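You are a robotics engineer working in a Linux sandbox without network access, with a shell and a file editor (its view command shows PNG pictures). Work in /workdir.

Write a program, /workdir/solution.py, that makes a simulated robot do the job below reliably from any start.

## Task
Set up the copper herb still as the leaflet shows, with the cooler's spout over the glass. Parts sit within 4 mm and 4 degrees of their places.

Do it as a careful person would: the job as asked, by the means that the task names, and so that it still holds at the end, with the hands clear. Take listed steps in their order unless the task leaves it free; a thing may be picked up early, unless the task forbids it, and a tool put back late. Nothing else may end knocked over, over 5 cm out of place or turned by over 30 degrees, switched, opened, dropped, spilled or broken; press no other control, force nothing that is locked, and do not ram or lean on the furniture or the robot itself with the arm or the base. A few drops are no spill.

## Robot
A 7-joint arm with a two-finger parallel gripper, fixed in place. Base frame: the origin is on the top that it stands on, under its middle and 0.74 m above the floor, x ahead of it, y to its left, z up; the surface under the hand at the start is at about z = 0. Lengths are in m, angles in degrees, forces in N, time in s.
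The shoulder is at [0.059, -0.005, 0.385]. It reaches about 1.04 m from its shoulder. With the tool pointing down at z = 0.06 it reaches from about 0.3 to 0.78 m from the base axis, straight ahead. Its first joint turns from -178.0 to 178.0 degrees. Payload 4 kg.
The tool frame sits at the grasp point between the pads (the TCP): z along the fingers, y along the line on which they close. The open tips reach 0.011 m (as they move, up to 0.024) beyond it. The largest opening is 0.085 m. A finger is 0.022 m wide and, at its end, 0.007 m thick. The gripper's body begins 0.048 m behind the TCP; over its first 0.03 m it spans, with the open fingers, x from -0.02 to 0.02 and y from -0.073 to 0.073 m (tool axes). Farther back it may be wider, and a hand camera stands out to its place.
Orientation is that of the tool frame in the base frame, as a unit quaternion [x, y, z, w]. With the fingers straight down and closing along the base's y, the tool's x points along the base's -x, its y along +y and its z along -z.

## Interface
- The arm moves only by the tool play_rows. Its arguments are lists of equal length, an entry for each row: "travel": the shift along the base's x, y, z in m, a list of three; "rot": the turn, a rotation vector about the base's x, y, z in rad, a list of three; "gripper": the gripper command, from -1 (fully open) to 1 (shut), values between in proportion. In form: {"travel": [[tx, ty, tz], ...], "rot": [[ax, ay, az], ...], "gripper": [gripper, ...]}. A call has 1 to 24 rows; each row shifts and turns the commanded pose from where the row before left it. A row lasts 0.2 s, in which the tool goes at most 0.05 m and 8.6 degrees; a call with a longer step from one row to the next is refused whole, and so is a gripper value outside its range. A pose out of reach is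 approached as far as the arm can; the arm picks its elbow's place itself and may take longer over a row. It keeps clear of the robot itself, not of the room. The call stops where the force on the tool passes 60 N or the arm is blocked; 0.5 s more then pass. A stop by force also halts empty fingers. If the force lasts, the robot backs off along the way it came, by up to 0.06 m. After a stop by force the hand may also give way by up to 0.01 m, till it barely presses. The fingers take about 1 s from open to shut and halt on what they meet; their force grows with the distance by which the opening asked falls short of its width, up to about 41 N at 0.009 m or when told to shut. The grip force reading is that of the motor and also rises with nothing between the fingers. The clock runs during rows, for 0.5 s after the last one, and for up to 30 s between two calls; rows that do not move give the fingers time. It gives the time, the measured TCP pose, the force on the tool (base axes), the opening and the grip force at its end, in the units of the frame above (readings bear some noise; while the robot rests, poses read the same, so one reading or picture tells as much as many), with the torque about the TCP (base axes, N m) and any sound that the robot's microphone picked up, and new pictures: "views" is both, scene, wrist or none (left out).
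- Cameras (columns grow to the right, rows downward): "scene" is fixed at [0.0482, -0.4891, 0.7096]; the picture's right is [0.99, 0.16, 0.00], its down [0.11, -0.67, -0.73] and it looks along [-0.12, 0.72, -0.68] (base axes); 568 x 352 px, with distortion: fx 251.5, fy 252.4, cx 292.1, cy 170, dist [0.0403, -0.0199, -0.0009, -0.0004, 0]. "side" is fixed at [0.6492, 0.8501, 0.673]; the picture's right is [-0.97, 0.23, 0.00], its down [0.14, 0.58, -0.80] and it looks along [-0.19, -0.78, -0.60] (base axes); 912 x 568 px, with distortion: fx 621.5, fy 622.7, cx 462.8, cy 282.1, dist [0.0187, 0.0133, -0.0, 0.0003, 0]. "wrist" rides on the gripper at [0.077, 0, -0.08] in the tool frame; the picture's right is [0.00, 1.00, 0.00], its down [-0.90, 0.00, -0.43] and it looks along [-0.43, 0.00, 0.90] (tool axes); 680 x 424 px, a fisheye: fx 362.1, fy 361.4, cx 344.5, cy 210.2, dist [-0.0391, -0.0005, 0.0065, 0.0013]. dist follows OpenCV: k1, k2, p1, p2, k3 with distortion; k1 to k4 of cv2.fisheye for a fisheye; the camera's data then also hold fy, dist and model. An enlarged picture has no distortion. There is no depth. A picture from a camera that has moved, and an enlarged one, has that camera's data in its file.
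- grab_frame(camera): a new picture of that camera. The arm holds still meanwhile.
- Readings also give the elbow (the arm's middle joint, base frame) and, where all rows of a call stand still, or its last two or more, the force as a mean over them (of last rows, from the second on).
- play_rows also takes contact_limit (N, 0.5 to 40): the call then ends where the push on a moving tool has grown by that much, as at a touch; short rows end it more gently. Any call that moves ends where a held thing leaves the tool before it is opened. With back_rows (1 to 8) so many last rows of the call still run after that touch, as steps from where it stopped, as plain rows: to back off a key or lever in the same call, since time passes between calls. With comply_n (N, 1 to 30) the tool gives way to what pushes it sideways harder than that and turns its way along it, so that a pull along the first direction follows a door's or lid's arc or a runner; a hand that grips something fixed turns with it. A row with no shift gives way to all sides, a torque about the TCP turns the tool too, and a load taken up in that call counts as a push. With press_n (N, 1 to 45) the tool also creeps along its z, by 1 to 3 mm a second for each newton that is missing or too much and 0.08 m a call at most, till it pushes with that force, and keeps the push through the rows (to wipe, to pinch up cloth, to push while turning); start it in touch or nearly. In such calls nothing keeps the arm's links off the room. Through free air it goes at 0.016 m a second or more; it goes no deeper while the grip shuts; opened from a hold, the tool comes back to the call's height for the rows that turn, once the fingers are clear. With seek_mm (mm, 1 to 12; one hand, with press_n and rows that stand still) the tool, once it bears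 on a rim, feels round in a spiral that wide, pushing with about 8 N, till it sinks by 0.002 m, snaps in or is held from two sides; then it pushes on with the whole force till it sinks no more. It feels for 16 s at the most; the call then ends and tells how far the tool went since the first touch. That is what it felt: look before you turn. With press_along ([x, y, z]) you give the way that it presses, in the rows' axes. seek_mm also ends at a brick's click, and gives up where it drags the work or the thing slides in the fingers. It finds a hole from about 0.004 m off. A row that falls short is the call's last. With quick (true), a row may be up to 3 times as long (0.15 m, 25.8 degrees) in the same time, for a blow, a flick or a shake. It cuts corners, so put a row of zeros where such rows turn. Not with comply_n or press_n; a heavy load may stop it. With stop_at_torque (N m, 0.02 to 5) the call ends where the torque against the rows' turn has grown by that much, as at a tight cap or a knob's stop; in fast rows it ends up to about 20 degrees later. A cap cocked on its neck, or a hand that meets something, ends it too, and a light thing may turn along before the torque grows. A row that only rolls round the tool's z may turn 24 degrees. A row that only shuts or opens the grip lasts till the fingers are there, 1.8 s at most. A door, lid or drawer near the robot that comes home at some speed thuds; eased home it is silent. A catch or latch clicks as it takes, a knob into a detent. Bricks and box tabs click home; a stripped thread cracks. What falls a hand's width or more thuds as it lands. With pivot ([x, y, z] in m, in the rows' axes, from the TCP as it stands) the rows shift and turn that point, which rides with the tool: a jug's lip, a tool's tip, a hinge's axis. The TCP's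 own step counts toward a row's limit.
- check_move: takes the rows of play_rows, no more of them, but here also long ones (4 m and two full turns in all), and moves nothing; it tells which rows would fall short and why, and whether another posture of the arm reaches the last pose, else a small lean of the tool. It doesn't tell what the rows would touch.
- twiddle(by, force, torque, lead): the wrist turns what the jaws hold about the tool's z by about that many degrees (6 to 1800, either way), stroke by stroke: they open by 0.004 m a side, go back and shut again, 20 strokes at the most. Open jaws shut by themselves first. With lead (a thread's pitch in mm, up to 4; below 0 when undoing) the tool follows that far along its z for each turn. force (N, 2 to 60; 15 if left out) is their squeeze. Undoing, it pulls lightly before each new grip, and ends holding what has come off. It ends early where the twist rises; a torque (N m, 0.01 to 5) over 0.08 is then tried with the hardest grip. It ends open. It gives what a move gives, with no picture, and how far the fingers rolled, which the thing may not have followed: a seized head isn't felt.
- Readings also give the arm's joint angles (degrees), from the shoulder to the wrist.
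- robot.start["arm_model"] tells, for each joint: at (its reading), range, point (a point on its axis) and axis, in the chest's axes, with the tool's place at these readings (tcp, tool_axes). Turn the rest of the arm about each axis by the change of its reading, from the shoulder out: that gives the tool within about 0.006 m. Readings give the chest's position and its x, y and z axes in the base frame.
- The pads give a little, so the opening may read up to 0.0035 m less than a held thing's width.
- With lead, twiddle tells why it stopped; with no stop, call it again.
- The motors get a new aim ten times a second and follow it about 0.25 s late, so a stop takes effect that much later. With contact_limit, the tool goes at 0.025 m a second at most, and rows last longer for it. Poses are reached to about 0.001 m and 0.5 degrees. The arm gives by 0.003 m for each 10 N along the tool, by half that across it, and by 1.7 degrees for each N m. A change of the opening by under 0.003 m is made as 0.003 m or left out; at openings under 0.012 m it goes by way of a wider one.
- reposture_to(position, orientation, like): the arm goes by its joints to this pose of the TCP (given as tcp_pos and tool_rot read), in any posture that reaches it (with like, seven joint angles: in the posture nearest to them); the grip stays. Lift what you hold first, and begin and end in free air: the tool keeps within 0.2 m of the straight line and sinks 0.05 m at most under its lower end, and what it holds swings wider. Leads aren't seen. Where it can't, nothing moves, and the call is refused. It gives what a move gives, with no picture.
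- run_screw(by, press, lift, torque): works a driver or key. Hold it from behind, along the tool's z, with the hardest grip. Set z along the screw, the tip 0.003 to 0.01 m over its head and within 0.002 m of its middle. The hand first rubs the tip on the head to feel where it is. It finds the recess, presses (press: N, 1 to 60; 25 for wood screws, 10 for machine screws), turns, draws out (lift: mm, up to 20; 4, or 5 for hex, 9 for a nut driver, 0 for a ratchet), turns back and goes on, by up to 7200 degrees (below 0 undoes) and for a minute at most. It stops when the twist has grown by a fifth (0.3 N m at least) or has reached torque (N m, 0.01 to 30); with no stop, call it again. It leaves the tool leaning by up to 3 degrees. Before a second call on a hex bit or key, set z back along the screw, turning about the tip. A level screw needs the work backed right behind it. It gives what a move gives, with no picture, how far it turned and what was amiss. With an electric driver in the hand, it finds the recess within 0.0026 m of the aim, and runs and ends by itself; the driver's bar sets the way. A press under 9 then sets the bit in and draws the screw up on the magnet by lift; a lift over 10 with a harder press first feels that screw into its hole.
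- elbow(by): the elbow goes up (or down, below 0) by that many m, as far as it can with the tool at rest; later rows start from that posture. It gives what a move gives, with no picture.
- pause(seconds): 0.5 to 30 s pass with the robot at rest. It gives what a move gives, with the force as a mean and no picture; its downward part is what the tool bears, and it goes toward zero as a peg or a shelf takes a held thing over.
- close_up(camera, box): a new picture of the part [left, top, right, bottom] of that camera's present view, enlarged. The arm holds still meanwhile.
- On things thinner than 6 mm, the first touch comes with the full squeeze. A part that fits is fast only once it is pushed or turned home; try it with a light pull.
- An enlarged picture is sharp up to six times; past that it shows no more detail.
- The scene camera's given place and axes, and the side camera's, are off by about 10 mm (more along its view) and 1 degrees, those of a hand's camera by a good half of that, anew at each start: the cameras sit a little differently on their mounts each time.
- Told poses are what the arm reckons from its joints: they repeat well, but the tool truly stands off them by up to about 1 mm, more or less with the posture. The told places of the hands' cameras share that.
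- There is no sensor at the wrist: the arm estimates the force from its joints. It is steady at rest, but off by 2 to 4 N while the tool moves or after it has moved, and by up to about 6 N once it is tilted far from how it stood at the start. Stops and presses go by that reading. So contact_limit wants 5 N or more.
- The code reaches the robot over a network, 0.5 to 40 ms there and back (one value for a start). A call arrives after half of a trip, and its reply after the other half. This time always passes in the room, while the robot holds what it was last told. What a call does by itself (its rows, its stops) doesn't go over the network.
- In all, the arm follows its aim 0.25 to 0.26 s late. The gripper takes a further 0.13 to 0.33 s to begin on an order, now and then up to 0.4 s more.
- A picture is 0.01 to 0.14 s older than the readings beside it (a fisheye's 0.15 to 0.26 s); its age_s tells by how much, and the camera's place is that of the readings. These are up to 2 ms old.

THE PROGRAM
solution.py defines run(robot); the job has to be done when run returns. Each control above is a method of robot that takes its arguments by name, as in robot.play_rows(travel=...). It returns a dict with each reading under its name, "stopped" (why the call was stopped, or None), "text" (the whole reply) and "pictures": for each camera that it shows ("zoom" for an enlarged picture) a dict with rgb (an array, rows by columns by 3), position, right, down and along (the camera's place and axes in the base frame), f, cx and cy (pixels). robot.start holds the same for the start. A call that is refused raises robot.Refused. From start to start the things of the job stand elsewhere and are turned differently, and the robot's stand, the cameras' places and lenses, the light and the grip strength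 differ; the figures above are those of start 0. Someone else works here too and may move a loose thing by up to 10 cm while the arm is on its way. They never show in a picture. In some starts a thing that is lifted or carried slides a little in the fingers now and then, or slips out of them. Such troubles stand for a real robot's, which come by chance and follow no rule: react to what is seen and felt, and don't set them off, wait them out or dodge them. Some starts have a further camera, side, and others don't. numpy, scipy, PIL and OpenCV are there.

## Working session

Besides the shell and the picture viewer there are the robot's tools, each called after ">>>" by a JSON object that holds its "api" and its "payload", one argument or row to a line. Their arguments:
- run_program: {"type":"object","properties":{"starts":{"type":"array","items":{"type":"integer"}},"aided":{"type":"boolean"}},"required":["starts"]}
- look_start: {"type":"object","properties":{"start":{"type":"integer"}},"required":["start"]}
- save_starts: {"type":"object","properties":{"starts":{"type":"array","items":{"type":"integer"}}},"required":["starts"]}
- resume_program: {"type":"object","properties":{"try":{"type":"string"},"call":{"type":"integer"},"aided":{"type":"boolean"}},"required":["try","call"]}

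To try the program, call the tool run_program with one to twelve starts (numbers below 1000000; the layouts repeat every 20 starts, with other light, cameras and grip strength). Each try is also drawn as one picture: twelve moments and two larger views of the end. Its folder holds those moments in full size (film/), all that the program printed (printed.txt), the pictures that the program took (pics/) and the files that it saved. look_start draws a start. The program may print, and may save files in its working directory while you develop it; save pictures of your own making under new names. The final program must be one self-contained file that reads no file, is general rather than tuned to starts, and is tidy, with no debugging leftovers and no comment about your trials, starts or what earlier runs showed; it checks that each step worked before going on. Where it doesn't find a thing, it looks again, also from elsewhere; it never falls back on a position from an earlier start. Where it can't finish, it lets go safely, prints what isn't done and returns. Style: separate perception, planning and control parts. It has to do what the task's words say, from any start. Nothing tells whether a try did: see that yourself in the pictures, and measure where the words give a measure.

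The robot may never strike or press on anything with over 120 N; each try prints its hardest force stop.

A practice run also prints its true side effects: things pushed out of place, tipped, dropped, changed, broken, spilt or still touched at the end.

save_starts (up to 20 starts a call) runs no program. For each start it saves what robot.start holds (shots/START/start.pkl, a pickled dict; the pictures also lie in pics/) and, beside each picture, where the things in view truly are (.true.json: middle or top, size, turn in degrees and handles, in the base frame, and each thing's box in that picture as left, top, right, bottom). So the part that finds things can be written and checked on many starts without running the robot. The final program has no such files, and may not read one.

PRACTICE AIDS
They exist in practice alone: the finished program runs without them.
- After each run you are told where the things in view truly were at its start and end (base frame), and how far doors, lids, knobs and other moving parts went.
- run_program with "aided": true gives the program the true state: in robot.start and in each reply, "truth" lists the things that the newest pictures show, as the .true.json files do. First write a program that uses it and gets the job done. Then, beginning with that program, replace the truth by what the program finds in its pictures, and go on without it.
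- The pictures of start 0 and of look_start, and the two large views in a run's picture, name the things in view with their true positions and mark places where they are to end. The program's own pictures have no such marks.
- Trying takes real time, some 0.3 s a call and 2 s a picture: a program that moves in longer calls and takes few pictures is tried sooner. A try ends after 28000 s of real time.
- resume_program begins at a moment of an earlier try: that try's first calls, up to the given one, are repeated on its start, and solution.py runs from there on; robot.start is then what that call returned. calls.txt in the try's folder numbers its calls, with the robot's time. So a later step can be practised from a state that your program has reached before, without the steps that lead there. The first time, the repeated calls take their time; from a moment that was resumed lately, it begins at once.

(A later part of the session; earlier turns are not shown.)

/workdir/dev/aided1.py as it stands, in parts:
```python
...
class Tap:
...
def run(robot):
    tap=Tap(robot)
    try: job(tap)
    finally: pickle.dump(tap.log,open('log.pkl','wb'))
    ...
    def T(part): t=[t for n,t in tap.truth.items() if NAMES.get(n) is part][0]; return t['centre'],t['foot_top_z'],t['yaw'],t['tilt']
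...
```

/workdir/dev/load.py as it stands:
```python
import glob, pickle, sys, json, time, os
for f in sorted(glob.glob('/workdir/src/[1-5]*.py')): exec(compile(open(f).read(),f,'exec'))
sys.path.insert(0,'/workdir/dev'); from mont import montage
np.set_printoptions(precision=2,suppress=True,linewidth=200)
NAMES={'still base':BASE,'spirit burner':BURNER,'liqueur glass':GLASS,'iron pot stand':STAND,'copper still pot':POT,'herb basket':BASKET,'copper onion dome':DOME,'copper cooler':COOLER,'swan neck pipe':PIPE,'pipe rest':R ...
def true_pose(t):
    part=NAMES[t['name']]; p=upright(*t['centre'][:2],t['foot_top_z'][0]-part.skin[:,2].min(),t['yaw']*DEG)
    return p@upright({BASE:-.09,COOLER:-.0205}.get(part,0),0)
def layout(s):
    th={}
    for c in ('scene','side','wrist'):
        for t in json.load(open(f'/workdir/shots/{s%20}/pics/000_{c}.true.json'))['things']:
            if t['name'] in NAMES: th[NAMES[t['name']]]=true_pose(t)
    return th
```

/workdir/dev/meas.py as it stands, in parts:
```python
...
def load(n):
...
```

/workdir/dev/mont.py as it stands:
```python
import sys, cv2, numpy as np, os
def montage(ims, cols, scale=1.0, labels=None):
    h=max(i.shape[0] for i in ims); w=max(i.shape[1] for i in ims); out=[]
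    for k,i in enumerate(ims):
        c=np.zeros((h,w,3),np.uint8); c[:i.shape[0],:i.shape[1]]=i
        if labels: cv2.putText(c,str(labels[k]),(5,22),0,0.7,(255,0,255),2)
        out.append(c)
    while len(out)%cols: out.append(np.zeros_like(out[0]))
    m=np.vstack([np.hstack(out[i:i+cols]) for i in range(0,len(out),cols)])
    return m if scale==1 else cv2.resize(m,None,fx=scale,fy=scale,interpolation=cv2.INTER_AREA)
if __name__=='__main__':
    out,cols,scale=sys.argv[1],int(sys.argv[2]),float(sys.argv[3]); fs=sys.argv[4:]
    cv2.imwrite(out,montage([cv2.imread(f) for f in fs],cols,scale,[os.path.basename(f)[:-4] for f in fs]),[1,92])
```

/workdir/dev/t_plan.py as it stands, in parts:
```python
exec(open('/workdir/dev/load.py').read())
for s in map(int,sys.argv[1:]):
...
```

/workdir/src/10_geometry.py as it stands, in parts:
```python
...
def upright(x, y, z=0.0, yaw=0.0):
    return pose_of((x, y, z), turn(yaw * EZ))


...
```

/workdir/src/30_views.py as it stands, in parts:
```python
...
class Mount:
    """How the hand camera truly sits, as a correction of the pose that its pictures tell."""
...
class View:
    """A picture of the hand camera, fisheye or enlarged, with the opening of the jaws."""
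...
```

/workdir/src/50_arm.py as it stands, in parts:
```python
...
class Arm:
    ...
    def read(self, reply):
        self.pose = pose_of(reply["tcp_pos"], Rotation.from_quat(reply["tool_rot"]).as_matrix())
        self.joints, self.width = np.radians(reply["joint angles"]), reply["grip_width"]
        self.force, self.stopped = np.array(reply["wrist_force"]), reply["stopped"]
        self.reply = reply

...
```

>>> {"api": "run_program", "payload": {
  "starts": [0,5,13,19],
  "aided": true
}}

```text
start 0: the program ran to its end; ended at 262 s after 206 calls; force stops 0; side effects: none; picture: runs/008_start0/film.png
truly, at the start (base frame, m): still base middle [0.355, 0.136, 0.058], turned 127.0 degrees; spirit burner middle [0.512, 0.245, 0.02], turned -6.0 degrees; iron pot stand middle [0.684, 0.347, 0.029], turned -154.0 degrees; copper still pot middle [0.68, 0.142, 0.047], turned -151.0 degrees; herb basket middle [0.811, 0.286, 0.022], turned -132.0 degrees; copper onion dome middle [0.153, -0.149, 0.044], turned 145.0 degrees; liqueur glass middle [0.231, -0.259, 0.034], turned 147.0 degrees; copper cooler middle [0.391, -0.158, 0.053], turned -104.0 degrees; swan neck pipe middle [0.546, -0.008, 0.074], turned -136.0 degrees; pipe rest middle [0.546, -0.008, 0.04], turned -136.0 degrees
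truly, at the end (base frame, m): still base middle [0.355, 0.136, 0.058], turned 127.0 degrees; spirit burner middle [0.409, 0.063, 0.035], turned -23.0 degrees; iron pot stand middle [0.41, 0.065, 0.044], turned -100.0 degrees; copper still pot middle [0.411, 0.065, 0.113], turned -158.0 degrees; herb basket middle [0.411, 0.066, 0.154], turned 127.0 degrees; copper onion dome middle [0.411, 0.065, 0.21], turned -113.0 degrees; liqueur glass middle [0.289, 0.226, 0.049], turned -98.0 degrees; copper cooler middle [0.317, 0.188, 0.153], turned 127.0 degrees; swan neck pipe middle [0.37, 0.119, 0.249], turned 127.0 degrees
cost 1.2 pick 0.7 q [-45.  39.   0. 112. -29.  46. -35.] -> [ 61.  20.   0. 120.  28.  53.  47.]
   shut #163 z 72.1 F [1.3 1.2 2.1] w 58.1 40.0  
    ([0.392, -0.158, 0.053], [0.0, 0.105], -104.0, 0)
   lift #165 z 112.7 F [ 0.   0.3 -1.2] w 58.1 40.3  
    ([0.392, -0.159, 0.093], [0.041, 0.146], -104.0, 0)
   above #168 z 213.7 F [-0.3  0.6 -1.6] w 58.1 40.6  
    ([0.314, 0.188, 0.194], [0.141, 0.247], 127.0, 0)
   slide [ 0.2 -0.9  0.6]
   touch #172 z 172.4 F [-1.1  1.4 -1.8] w 58.1 40.3 stopped in row 17: the force on the tool changed by as much as was ask {'stopped in row 17': "the force on the tool changed by as much as was asked; the commanded pose now lies on the row's line, as far along as the tool got"}
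   err [ 0.9 -0.3 -1.3]
    ([0.317, 0.188, 0.153], [0.1, 0.206], 127.0, 0)
   open #174 z 172.5 F [-1.2  1.5  0.6] w 74.2 0.1  
   END ([0.317, 0.188, 0.153], [0.1, 0.205], 127.0, 0) [ 1.4 -0.3 -1. ]
   plan pipe: cost 1.9 pick 0.7 q [-8. 57.  0. 59. -9. 86. 64.] -> [ -4.  -9.   0. 126. -25.  52. -25.]
   shut #184 z 115.2 F [-0.4  1.   0.4] w 11.9 40.7  
    ([0.546, -0.008, 0.074], [0.018, 0.13], -137.0, 1)
   lift #186 z 155.4 F [ 1.3  1.1 -0.8] w 11.9 41.2  
    ([0.546, -0.007, 0.114], [0.058, 0.17], -137.0, 1)
   above #188 z 330.6 F [-0.2  0.7  1.9] w 11.9 41.2  
    ([0.37, 0.118, 0.289], [0.233, 0.345], 127.0, 1)
   slide [-0.1 -0.2  0.5]
   touch #192 z 290.5 F [ 0.5 -0.8  3.2] w 11.9 40.5 stopped in row 17: the force on the tool changed by as much as was ask {'stopped in row 17': "the force on the tool changed by as much as was asked; the commanded pose now lies on the row's line, as far along as the tool got"}
   err [ 0.6  0.3 -1.1]
    ([0.371, 0.119, 0.249], [0.193, 0.305], 127.0, 1)
   open #194 z 290.5 F [ 0.6 -0.5  2.9] w 28.4 0.1  
   END ([0.37, 0.119, 0.249], [0.193, 0.305], 127.0, 0) [-0.2  0.7 -1. ]
still base ([0.355, 0.136, 0.058], [0.0, 0.116], 127.0, 0)
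spirit burner ([0.409, 0.063, 0.035], [0.015, 0.055], -23.0, 0)
glass ([0.289, 0.226, 0.049], [0.015, 0.083], -98.0, 0)
pot stand ([0.41, 0.065, 0.044], [0.015, 0.073], -100.0, 0)
pot ([0.411, 0.065, 0.113], [0.066, 0.16], -158.0, 0)
herb basket ([0.411, 0.066, 0.154], [0.132, 0.175], 127.0, 0)
dome ([0.411, 0.065, 0.21], [0.166, 0.254], -113.0, 0)
cooler ([0.317, 0.188, 0.153], [0.1, 0.205], 127.0, 0)
pipe ([0.37, 0.119, 0.249], [0.193, 0.305], 127.0, 0)
pipe rest ([0.546, -0.008, 0.04], [0.0, 0.079], -136.0, 0)
   reposture [-18.   3. -32.  -1.  14.   1. -12.] True

start 5: the program ran to its end; ended at 232 s after 192 calls; force stops 0; side effects: none; picture: runs/008_start5/film.png
truly, at the start (base frame, m): still base middle [0.547, 0.222, 0.058], turned 1.0 degrees; spirit burner middle [0.264, 0.337, 0.02], turned -33.0 degrees; iron pot stand middle [0.288, 0.155, 0.029], turned 157.0 degrees; copper still pot middle [0.384, 0.391, 0.047], turned 4.0 degrees; herb basket middle [0.1, 0.29, 0.022], turned 83.0 degrees; copper onion dome middle [0.885, 0.353, 0.044], turned 51.0 degrees; liqueur glass middle [0.73, 0.108, 0.034], turned 58.0 degrees; copper cooler middle [0.75, 0.336, 0.053], turned 99.0 degrees; swan neck pipe middle [0.602, 0.34, 0.074], turned -4.0 degrees; pipe rest middle [0.602, 0.34, 0.04], turned -4.0 degrees; leaflet middle [0.56, 0.631, 0.133], turned -6.0 degrees
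truly, at the end (base frame, m): still base middle [0.547, 0.222, 0.058], turned 1.0 degrees; spirit burner middle [0.457, 0.22, 0.035], turned -89.0 degrees; iron pot stand middle [0.457, 0.221, 0.044], turned -135.0 degrees; copper still pot middle [0.457, 0.221, 0.113], turned -14.0 degrees; herb basket middle [0.457, 0.222, 0.154], turned 106.0 degrees; copper onion dome middle [0.458, 0.222, 0.21], turned 16.0 degrees; liqueur glass middle [0.658, 0.224, 0.049], turned 76.0 degrees; copper cooler middle [0.613, 0.224, 0.153], turned 1.0 degrees; swan neck pipe middle [0.525, 0.223, 0.249], turned 0.0 degrees; pipe rest middle [0.602, 0.34, 0.04], turned -4.0 degrees

   END ([0.458, 0.222, 0.21], [0.166, 0.254], 16.0, 0) [ 1.  0. -1.]
   plan cooler: cost 1.1 pick 0.3 q [ 28.  67.   0.  39.   7.  64. -37.] -> [  29.   51.    0.   54.    9.   83. -135.]
   shut #151 z 70.9 F [0.6 0.9 0. ] w 57.4 35.3  
    ([0.75, 0.336, 0.053], [0.0, 0.105], 99.0, 0)
   lift #153 z 110.9 F [ 0.2  0.  -3.3] w 57.4 34.7  
    ([0.75, 0.336, 0.093], [0.04, 0.145], 99.0, 0)
   above #155 z 212.6 F [ 1.3  1.1 -2. ] w 57.4 35.5  
    ([0.612, 0.223, 0.194], [0.142, 0.247], 1.0, 0)
   slide [ 0.7  1.4 -0.2]
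   touch #159 z 171.0 F [ 1.   0.6 -1.2] w 57.4 35.3 stopped in row 17: the force on the tool changed by as much as was ask {'stopped in row 17': "the force on the tool changed by as much as was asked; the commanded pose now lies on the row's line, as far along as the tool got"}
   err [ 0.1 -0.  -0.6]
    ([0.613, 0.224, 0.153], [0.1, 0.205], 1.0, 0)
   open #161 z 171.0 F [0.9 0.7 0.9] w 74.1 0.0  
   END ([0.613, 0.224, 0.153], [0.1, 0.205], 1.0, 0) [ 0.5  0.9 -1. ]
   plan pipe: cost 1.5 pick 1.5 q [ 48.  61.   0.  51.  26.  76. -49.] -> [ 46.  30.   0.  79.  27.  76. -42.]
   shut #171 z 114.5 F [2.  0.  0.7] w 12.2 35.7  
    ([0.602, 0.34, 0.074], [0.018, 0.13], -4.0, 1)
   lift #173 z 155.2 F [ 1.1  1.2 -2. ] w 12.2 35.8  
    ([0.602, 0.34, 0.115], [0.059, 0.171], -4.0, 1)
   above #175 z 330.0 F [ 1.2  0.7 -1.3] w 12.2 35.7  
    ([0.526, 0.223, 0.289], [0.233, 0.346], 1.0, 1)
   slide [ 0.8 -0.5  0.5]
   touch #179 z 289.5 F [ 1.3  0.7 -0.9] w 12.2 35.3 stopped in row 18: the force on the tool changed by as much as was ask {'stopped in row 18': "the force on the tool changed by as much as was asked; the commanded pose now lies on the row's line, as far along as the tool got"}
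   err [-0.5 -0.1 -1.5]
    ([0.525, 0.223, 0.249], [0.193, 0.305], 0.0, 1)
   open #181 z 289.4 F [ 1.6  0.6 -0.9] w 28.5 0.0  
   END ([0.525, 0.223, 0.249], [0.193, 0.305], 0.0, 0) [-0.3  0.2 -1. ]
still base ([0.547, 0.222, 0.058], [0.0, 0.116], 1.0, 0)
spirit burner ([0.457, 0.22, 0.035], [0.015, 0.055], -89.0, 0)
glass ([0.658, 0.224, 0.049], [0.015, 0.083], 76.0, 0)
pot stand ([0.457, 0.221, 0.044], [0.015, 0.073], -135.0, 0)
pot ([0.457, 0.221, 0.113], [0.066, 0.16], -14.0, 0)
herb basket ([0.457, 0.222, 0.154], [0.132, 0.175], 106.0, 0)
dome ([0.458, 0.222, 0.21], [0.166, 0.254], 16.0, 0)
cooler ([0.613, 0.224, 0.153], [0.1, 0.205], 1.0, 0)
pipe ([0.525, 0.223, 0.249], [0.193, 0.305], 0.0, 0)
pipe rest ([0.602, 0.34, 0.04], [0.0, 0.079], -4.0, 0)

start 13: the program ran to its end; ended at 262 s after 199 calls; force stops 0; side effects: none; picture: runs/008_start13/film.png
truly, at the start (base frame, m): still base middle [0.412, -0.146, 0.058], turned 51.0 degrees; spirit burner middle [0.189, -0.018, 0.02], turned 179.0 degrees; iron pot stand middle [0.185, 0.226, 0.029], turned 57.0 degrees; copper still pot middle [0.371, 0.128, 0.047], turned -44.0 degrees; herb basket middle [0.277, 0.291, 0.022], turned 96.0 degrees; copper onion dome middle [0.635, -0.358, 0.044], turned 63.0 degrees; liqueur glass middle [0.562, -0.193, 0.034], turned -16.0 degrees; copper cooler middle [0.677, -0.139, 0.053], turned -125.0 degrees; swan neck pipe middle [0.535, 0.053, 0.074], turned -44.0 degrees
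truly, at the end (base frame, m): still base middle [0.412, -0.146, 0.058], turned 51.0 degrees; spirit burner middle [0.356, -0.216, 0.035], turned 155.0 degrees; iron pot stand middle [0.355, -0.216, 0.044], turned -39.0 degrees; copper still pot middle [0.355, -0.215, 0.113], turned -99.0 degrees; herb basket middle [0.356, -0.215, 0.154], turned -8.0 degrees; copper onion dome middle [0.356, -0.215, 0.21], turned 66.0 degrees; liqueur glass middle [0.482, -0.06, 0.049], turned 6.0 degrees; copper cooler middle [0.453, -0.095, 0.153], turned 51.0 degrees; swan neck pipe middle [0.398, -0.163, 0.249], turned 51.0 degrees; pipe rest middle [0.535, 0.053, 0.04], turned -44.0 degrees
[ -16.   22.    0.  108.    0.   50. -143.]
   shut #154 z 71.6 F [-0.4  0.3 -0.6] w 57.7 43.8  
    ([0.677, -0.139, 0.053], [0.0, 0.105], -125.0, 0)
   lift #156 z 111.6 F [-0.9  1.3 -3.4] w 57.7 44.3  
    ([0.678, -0.139, 0.092], [0.04, 0.145], -125.0, 0)
   above #159 z 212.0 F [-0.9  0.4 -2. ] w 57.7 44.2  
    ([0.452, -0.097, 0.193], [0.14, 0.246], 50.0, 1)
   slide [ 1.8 -0.1  0.4]
   touch #163 z 171.6 F [ 0.9  0.4 -1.5] w 57.7 44.8 stopped in row 18: the force on the tool changed by as much as was ask {'stopped in row 18': "the force on the tool changed by as much as was asked; the commanded pose now lies on the row's line, as far along as the tool got"}
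   err [-0.8  0.1 -1.4]
    ([0.453, -0.095, 0.153], [0.1, 0.206], 51.0, 0)
   open #165 z 171.5 F [0.3 0.8 0.5] w 73.9 0.1  
   END ([0.453, -0.095, 0.153], [0.1, 0.205], 51.0, 0) [-0.2  0.1 -1. ]
   plan pipe: cost 1.0 pick 0.2 q [ 13.  58.   0.  58.   8.  89. -52.] -> [ -6.  -6.   0. 124.  25.  46.  49.]
   shut #175 z 114.9 F [-1.5  1.3  1.2] w 11.6 44.5  
    ([0.535, 0.053, 0.074], [0.018, 0.13], -44.0, 0)
   lift #177 z 155.4 F [ 0.5  1.1 -0.2] w 11.6 44.3  
    ([0.535, 0.052, 0.115], [0.058, 0.171], -44.0, 0)
   above #179 z 330.6 F [ 1.1  0.4 -0.9] w 11.6 44.6  
    ([0.397, -0.163, 0.29], [0.234, 0.346], 51.0, 0)
   slide [-0.9 -0.6 -0.4]
   touch #183 z 289.6 F [ 0.  -1.  -0.3] w 11.6 44.9 stopped in row 18: the force on the tool changed by as much as was ask {'stopped in row 18': "the force on the tool changed by as much as was asked; the commanded pose now lies on the row's line, as far along as the tool got"}
   err [-0.1 -0.4 -1. ]
    ([0.399, -0.163, 0.249], [0.193, 0.305], 51.0, 0)
   open #185 z 289.5 F [ 0.4 -0.4 -0.9] w 28.4 0.0  
   END ([0.398, -0.163, 0.249], [0.193, 0.305], 51.0, 0) [-0. -0. -1.]
still base ([0.412, -0.146, 0.058], [0.0, 0.116], 51.0, 0)
spirit burner ([0.356, -0.216, 0.035], [0.015, 0.055], 155.0, 0)
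glass ([0.482, -0.06, 0.049], [0.015, 0.083], 6.0, 0)
pot stand ([0.355, -0.216, 0.044], [0.015, 0.073], -39.0, 0)
pot ([0.355, -0.215, 0.113], [0.066, 0.16], -99.0, 0)
herb basket ([0.356, -0.215, 0.154], [0.132, 0.175], -8.0, 0)
dome ([0.356, -0.215, 0.21], [0.166, 0.254], 66.0, 0)
cooler ([0.453, -0.095, 0.153], [0.1, 0.205], 51.0, 0)
pipe ([0.398, -0.163, 0.249], [0.193, 0.305], 51.0, 0)
pipe rest ([0.535, 0.053, 0.04], [0.0, 0.079], -44.0, 0)
   reposture [ 37.   4.  51.   1. -13.   4.  15.] True
   reposture [-30.   5. -42.  -1.  12.   3. -12.] True

start 19: the program ran to its end; ended at 172 s after 140 calls; force stops 0; side effects: none; picture: runs/008_start19/film.png
truly, at the start (base frame, m): still base middle [0.5, -0.21, 0.058], turned 180.0 degrees; spirit burner middle [0.913, -0.233, 0.02], turned -170.0 degrees; iron pot stand middle [0.743, -0.136, 0.029], turned 175.0 degrees; copper still pot middle [0.665, -0.343, 0.047], turned 0.0 degrees; herb basket middle [0.781, -0.247, 0.022], turned -19.0 degrees; copper onion dome middle [0.165, -0.298, 0.044], turned 28.0 degrees; liqueur glass middle [0.284, -0.261, 0.034], turned -46.0 degrees; copper cooler middle [0.267, -0.072, 0.053], turned 117.0 degrees; swan neck pipe middle [0.458, -0.352, 0.074], turned 170.0 degrees; pipe rest middle [0.458, -0.352, 0.04], turned 170.0 degrees; leaflet middle [0.535, -0.543, 0.133], turned -174.0 degrees; lid middle [0.17, -0.6, 0.167], turned -180.0 degrees; funnel middle [0.08, -0.46, 0.063], turned -160.0 degrees; glass storage jar middle [0.17, -0.6, 0.082], turned -180.0 degrees
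truly, at the end (base frame, m): still base middle [0.5, -0.21, 0.058], turned 180.0 degrees; spirit burner middle [0.59, -0.21, 0.035], turned 122.0 degrees; iron pot stand middle [0.591, -0.21, 0.044], turned 166.0 degrees; copper still pot middle [0.591, -0.211, 0.113], turned 15.0 degrees; herb basket middle [0.591, -0.212, 0.154], turned -30.0 degrees; copper onion dome middle [0.165, -0.298, 0.044], turned 28.0 degrees; liqueur glass middle [0.387, -0.21, 0.049], turned -31.0 degrees; copper cooler middle [0.267, -0.072, 0.053], turned 117.0 degrees; swan neck pipe middle [0.458, -0.352, 0.074], turned 170.0 degrees; pipe rest middle [0.458, -0.352, 0.04], turned 170.0 degrees; leaflet middle [0.535, -0.543, 0.133], turned -174.0 degrees
stopped in row 17: the force on the tool changed by as much as was ask {'stopped in row 17': "the force on the tool changed by as much as was asked; the commanded pose now lies on the row's line, as far along as the tool got"}
   err [ 0.3 -0.1 -0.2]
    ([0.591, -0.211, 0.113], [0.066, 0.16], 15.0, 0)
   open #102 z 158.6 F [-2.3 -0.8 -0.5] w 72.0 0.1  
   END ([0.591, -0.211, 0.113], [0.066, 0.16], 15.0, 0) [ 0. -1.  0.]
   plan herb basket: cost 3.0 pick 0.2 q [-19.  66.   0.  45.   0.  57.  -0.] -> [-20.  32.   0.  90.   3.  46. -11.]
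   shut #112 z 52.6 F [-1.6 -0.4  2.5] w 56.0 33.9  
    ([0.781, -0.247, 0.022], [0.0, 0.043], -18.0, 0)
   lift #114 z 92.6 F [-2.2 -0.3 -1.5] w 56.0 34.7  
    ([0.781, -0.246, 0.061], [0.04, 0.083], -18.0, 0)
   above #116 z 224.0 F [-1.9 -0.9 -1.1] w 56.0 34.4  
    ([0.592, -0.211, 0.193], [0.171, 0.215], -30.0, 0)
   slide [ 0.9 -0.3  0.6]
   touch #120 z 184.7 F [-1.8 -2.   0. ] w 56.0 34.4 stopped in row 19: the force on the tool changed by as much as was ask {'stopped in row 19': "the force on the tool changed by as much as was asked; the commanded pose now lies on the row's line, as far along as the tool got"}
   err [ 0.7 -0.2 -0.3]
    ([0.591, -0.212, 0.154], [0.132, 0.175], -30.0, 0)
   open #122 z 184.6 F [-1.4 -2.2 -0.5] w 72.0 0.1  
   END ([0.591, -0.212, 0.154], [0.132, 0.175], -30.0, 0) [ 0. -1.  0.]
   plan dome: cost 0.3 pick 0.2 q [-75.  31.   0. 114.  -5.  46. -13.] -> [-29.  45.   0.  51. -10.  90. -60.]
   shut #132 z 94.9 F [-1.1  0.   0.5] w 20.7 35.1  
    ([0.165, -0.298, 0.044], [0.0, 0.089], 28.0, 0)
   lift #134 z 135.1 F [-2.5 -2.  -0.4] w 0.0 20.2 stopped in row 4: the held thing left the tool; the commanded pose is  {'stopped in row 4': 'the held thing left the tool; the commanded pose is now the measured one'}
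    ([0.164, -0.298, 0.044], [0.0, 0.089], 28.0, 0)
   above #136 z 301.9 F [-2.2 -0.4  0.8] w 0.0 21.0  
    ([0.165, -0.298, 0.044], [0.0, 0.088], 28.0, 0)
   slide [126.1 427.7 182.2]
LOST time: 168.8
tcp_pos: [0.5914, -0.2143, 0.3019]
tool_rot: [0.704, -0.702, -0.072, -0.076]
wrist_force: [-2.2, -0.4, 0.8]
moment: [-0.02, -0.44, -0.09]
grip_width: 0.0
gripper_force: 21.0
joint angles: [-20.4, 44.7, 16.5, 60.9, -21.9, 82.7, -52.8]
elbow: [0.337, -0.1091, 0.6829]
joints allow a turn about the tool's z of: [140.0, -270.0]
chest position: [0.0, -0.0002, 0.3849]
chest axes: [[1.0, 0.0001, 0.0], [-0.0001, 1.0, 0.0], [0.0, 0.0, 1.0]]
([0.165, -0.298, 0.044], [0.0, 0.088], 28.0, 0)
```

```bash
cd /workdir && grep -H -E "MOVED|slide|LOST" runs/008_*/printed.txt | cut -c1-150; python3 dev/mont.py v/a.jpg 3 0.8 $(ls runs/008_start0/pics/*zoom.png | tail -3)  $(ls runs/008_start13/pics/*zoom.png | tail -3)
```

```text
runs/008_start0/printed.txt:   MOVED [0.5 0.2] ([0.427, 0.276, 0.02], [0.0, 0.04], -1.0, 0)
runs/008_start0/printed.txt:   slide [ 0.3 -1.1 -0.2]
runs/008_start0/printed.txt:   slide [ 0.1 -1.2  0.4]
runs/008_start0/printed.txt:   slide [-0.7  0.1  0.3]
runs/008_start0/printed.txt:   slide [ 0.7 -1.  -0.1]
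runs/008_start0/printed.txt:   slide [0.  0.3 1.1]
runs/008_start0/printed.txt:   slide [-0.2  0.4  0.5]
runs/008_start0/printed.txt:   slide [ 0.2 -0.9  0.6]
runs/008_start0/printed.txt:   slide [-0.1 -0.2  0.5]
runs/008_start13/printed.txt:   slide [-0.3  1.2  0.3]
runs/008_start13/printed.txt:   slide [ 0.4  0.9 -0.3]
runs/008_start13/printed.txt:   slide [-0.3  1.5 -0. ]
runs/008_start13/printed.txt:   slide [0.6 0.8 0.6]
runs/008_start13/printed.txt:   slide [ 0.8  0.2 -0.5]
runs/008_start13/printed.txt:   slide [-1.6  0.7  0.1]
runs/008_start13/printed.txt:   slide [ 1.8 -0.1  0.4]
runs/008_start13/printed.txt:   slide [-0.9 -0.6 -0.4]
runs/008_start19/printed.txt:   slide [1.7 0.2 1.1]
runs/008_start19/printed.txt:   slide [-0.1 -0.3  0.2]
runs/008_start19/printed.txt:   slide [ 0.1 -1.2  2.4]
runs/008_start19/printed.txt:   slide [-0.1 -0.5  0.1]
runs/008_start19/printed.txt:   slide [ 0.9 -0.3  0.6]
runs/008_start19/printed.txt:   slide [126.1 427.7 182.2]
runs/008_start19/printed.txt:LOST time: 168.8
runs/008_start5/printed.txt:   slide [ 0.2  0.7 -0.1]
runs/008_start5/printed.txt:   slide [-0.5  0.3 -0. ]
runs/008_start5/printed.txt:   slide [ 0.5 -0.4  0.5]
runs/008_start5/printed.txt:   slide [ 0.1 -0.9  0.8]
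runs/008_start5/printed.txt:   slide [1.3 0.3 0.6]
runs/008_start5/printed.txt:   slide [0.2 1.  0.1]
runs/008_start5/printed.txt:   slide [ 0.7  1.4 -0.2]
runs/008_start5/printed.txt:   slide [ 0.8 -0.5  0.5]
```

View /workdir/v/a.jpg

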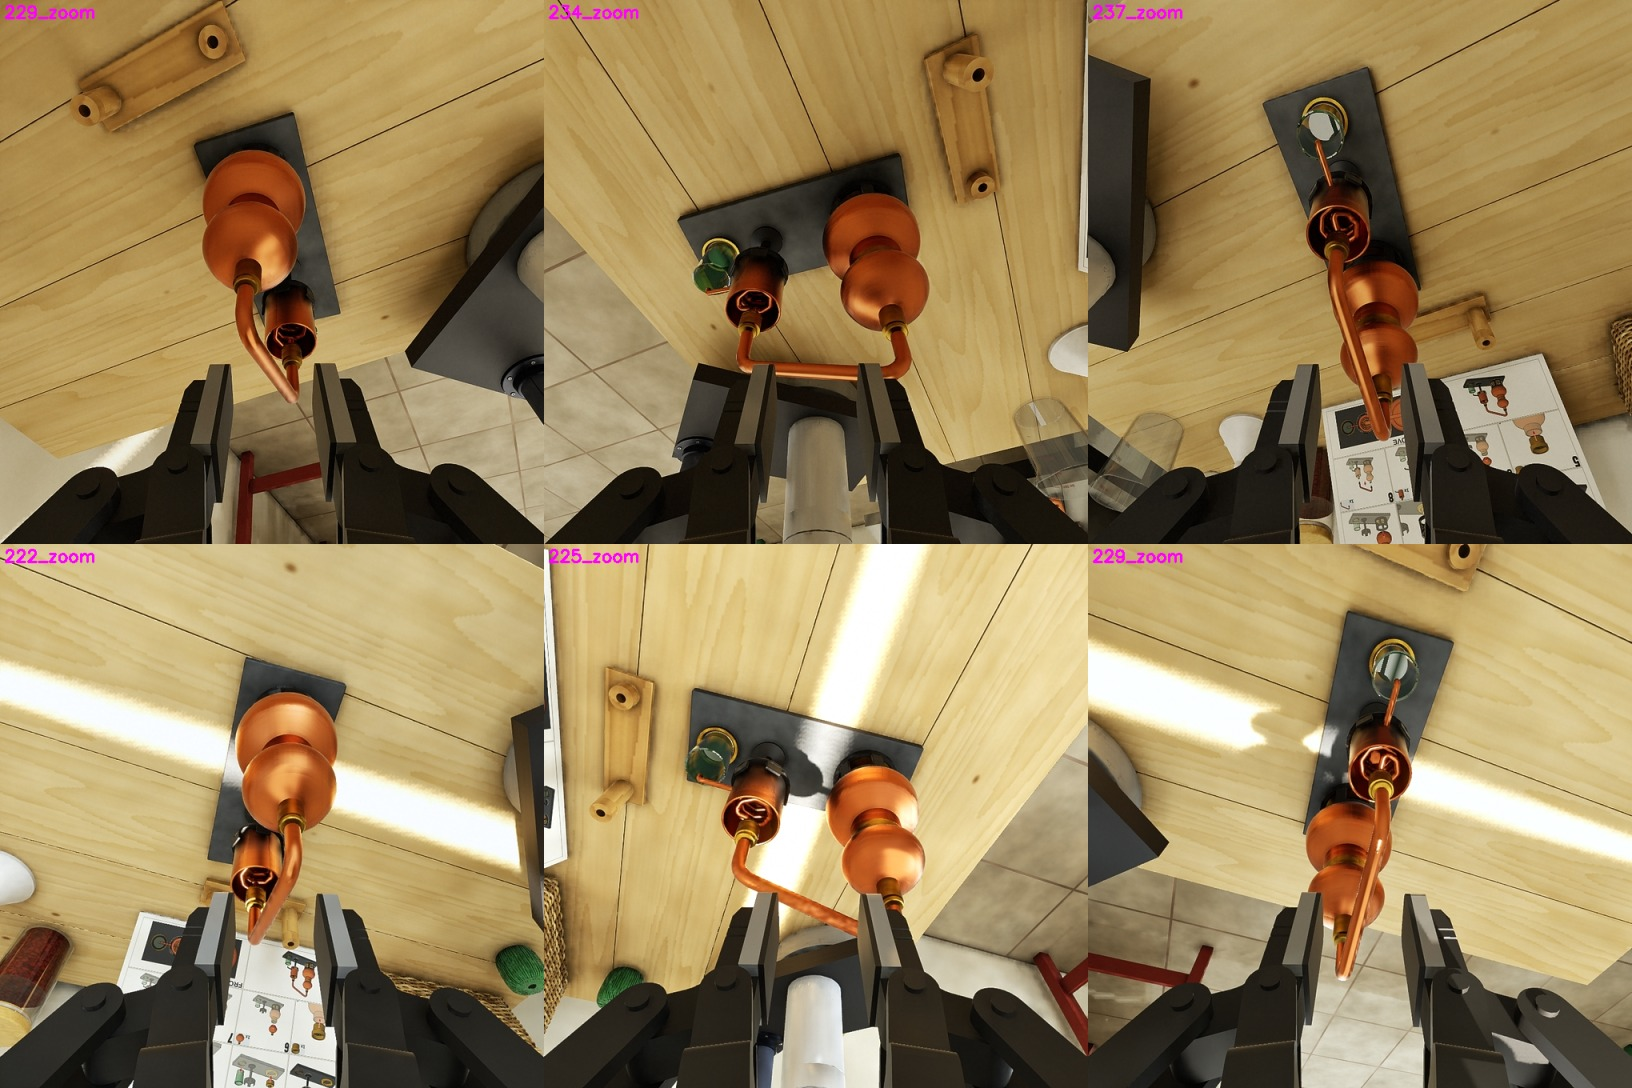

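```bash
cd /workdir
cat >> dev/load.py <<'E'
def read_run(d, mount=None):
    """entries with .view for wrist/zoom pictures, and truth so far"""
    L=pickle.load(open(f'{d}/log.pkl','rb')); mount=mount or Mount(); T={}; out=[]
    files={c:sorted(glob.glob(f'{d}/pics/*_{c}.png')) for c in('wrist','zoom')}; n={c:0 for c in files}
    for e in L:
        for t in e.get('truth') or []: T[t['name']]=t
        for c,p in e['pics'].items():
            if c in files:
                f=files[c][n[c]]; n[c]+=1; out.append(dict(e,cam=c,file=f,pic=p,T=dict(T),mount=mount))
    return out,mount
def view_of(e):
    if 'view' not in e: e['view']=View(dict(e['pic'],rgb=cv2.imread(e['file'])[...,::-1].copy()),e['mount'],e['w'])
    return e['view']
def truth_of(e): return {NAMES[n]:true_pose(t) for n,t in e['T'].items() if n in NAMES}
E
cat > dev/t_show.py <<'E'
exec(open('/workdir/dev/load.py').read())
E,m=read_run(sys.argv[1]); S=[e for e in E if e['cam']==sys.argv[2] and any(e['tag'].startswith(t) for t in sys.argv[5:])]
S.sort(key=lambda e:[e['tag'].startswith(t) for t in sys.argv[5:]].index(True))
cv2.imwrite('v/a.jpg',montage([cv2.imread(e['file']) for e in S],int(sys.argv[3]),float(sys.argv[4]),[e['tag'] for e in S]),[1,90])
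E
python3 dev/t_show.py runs/008_start13 zoom 4 0.55 above done
```

```text
(no output)
```

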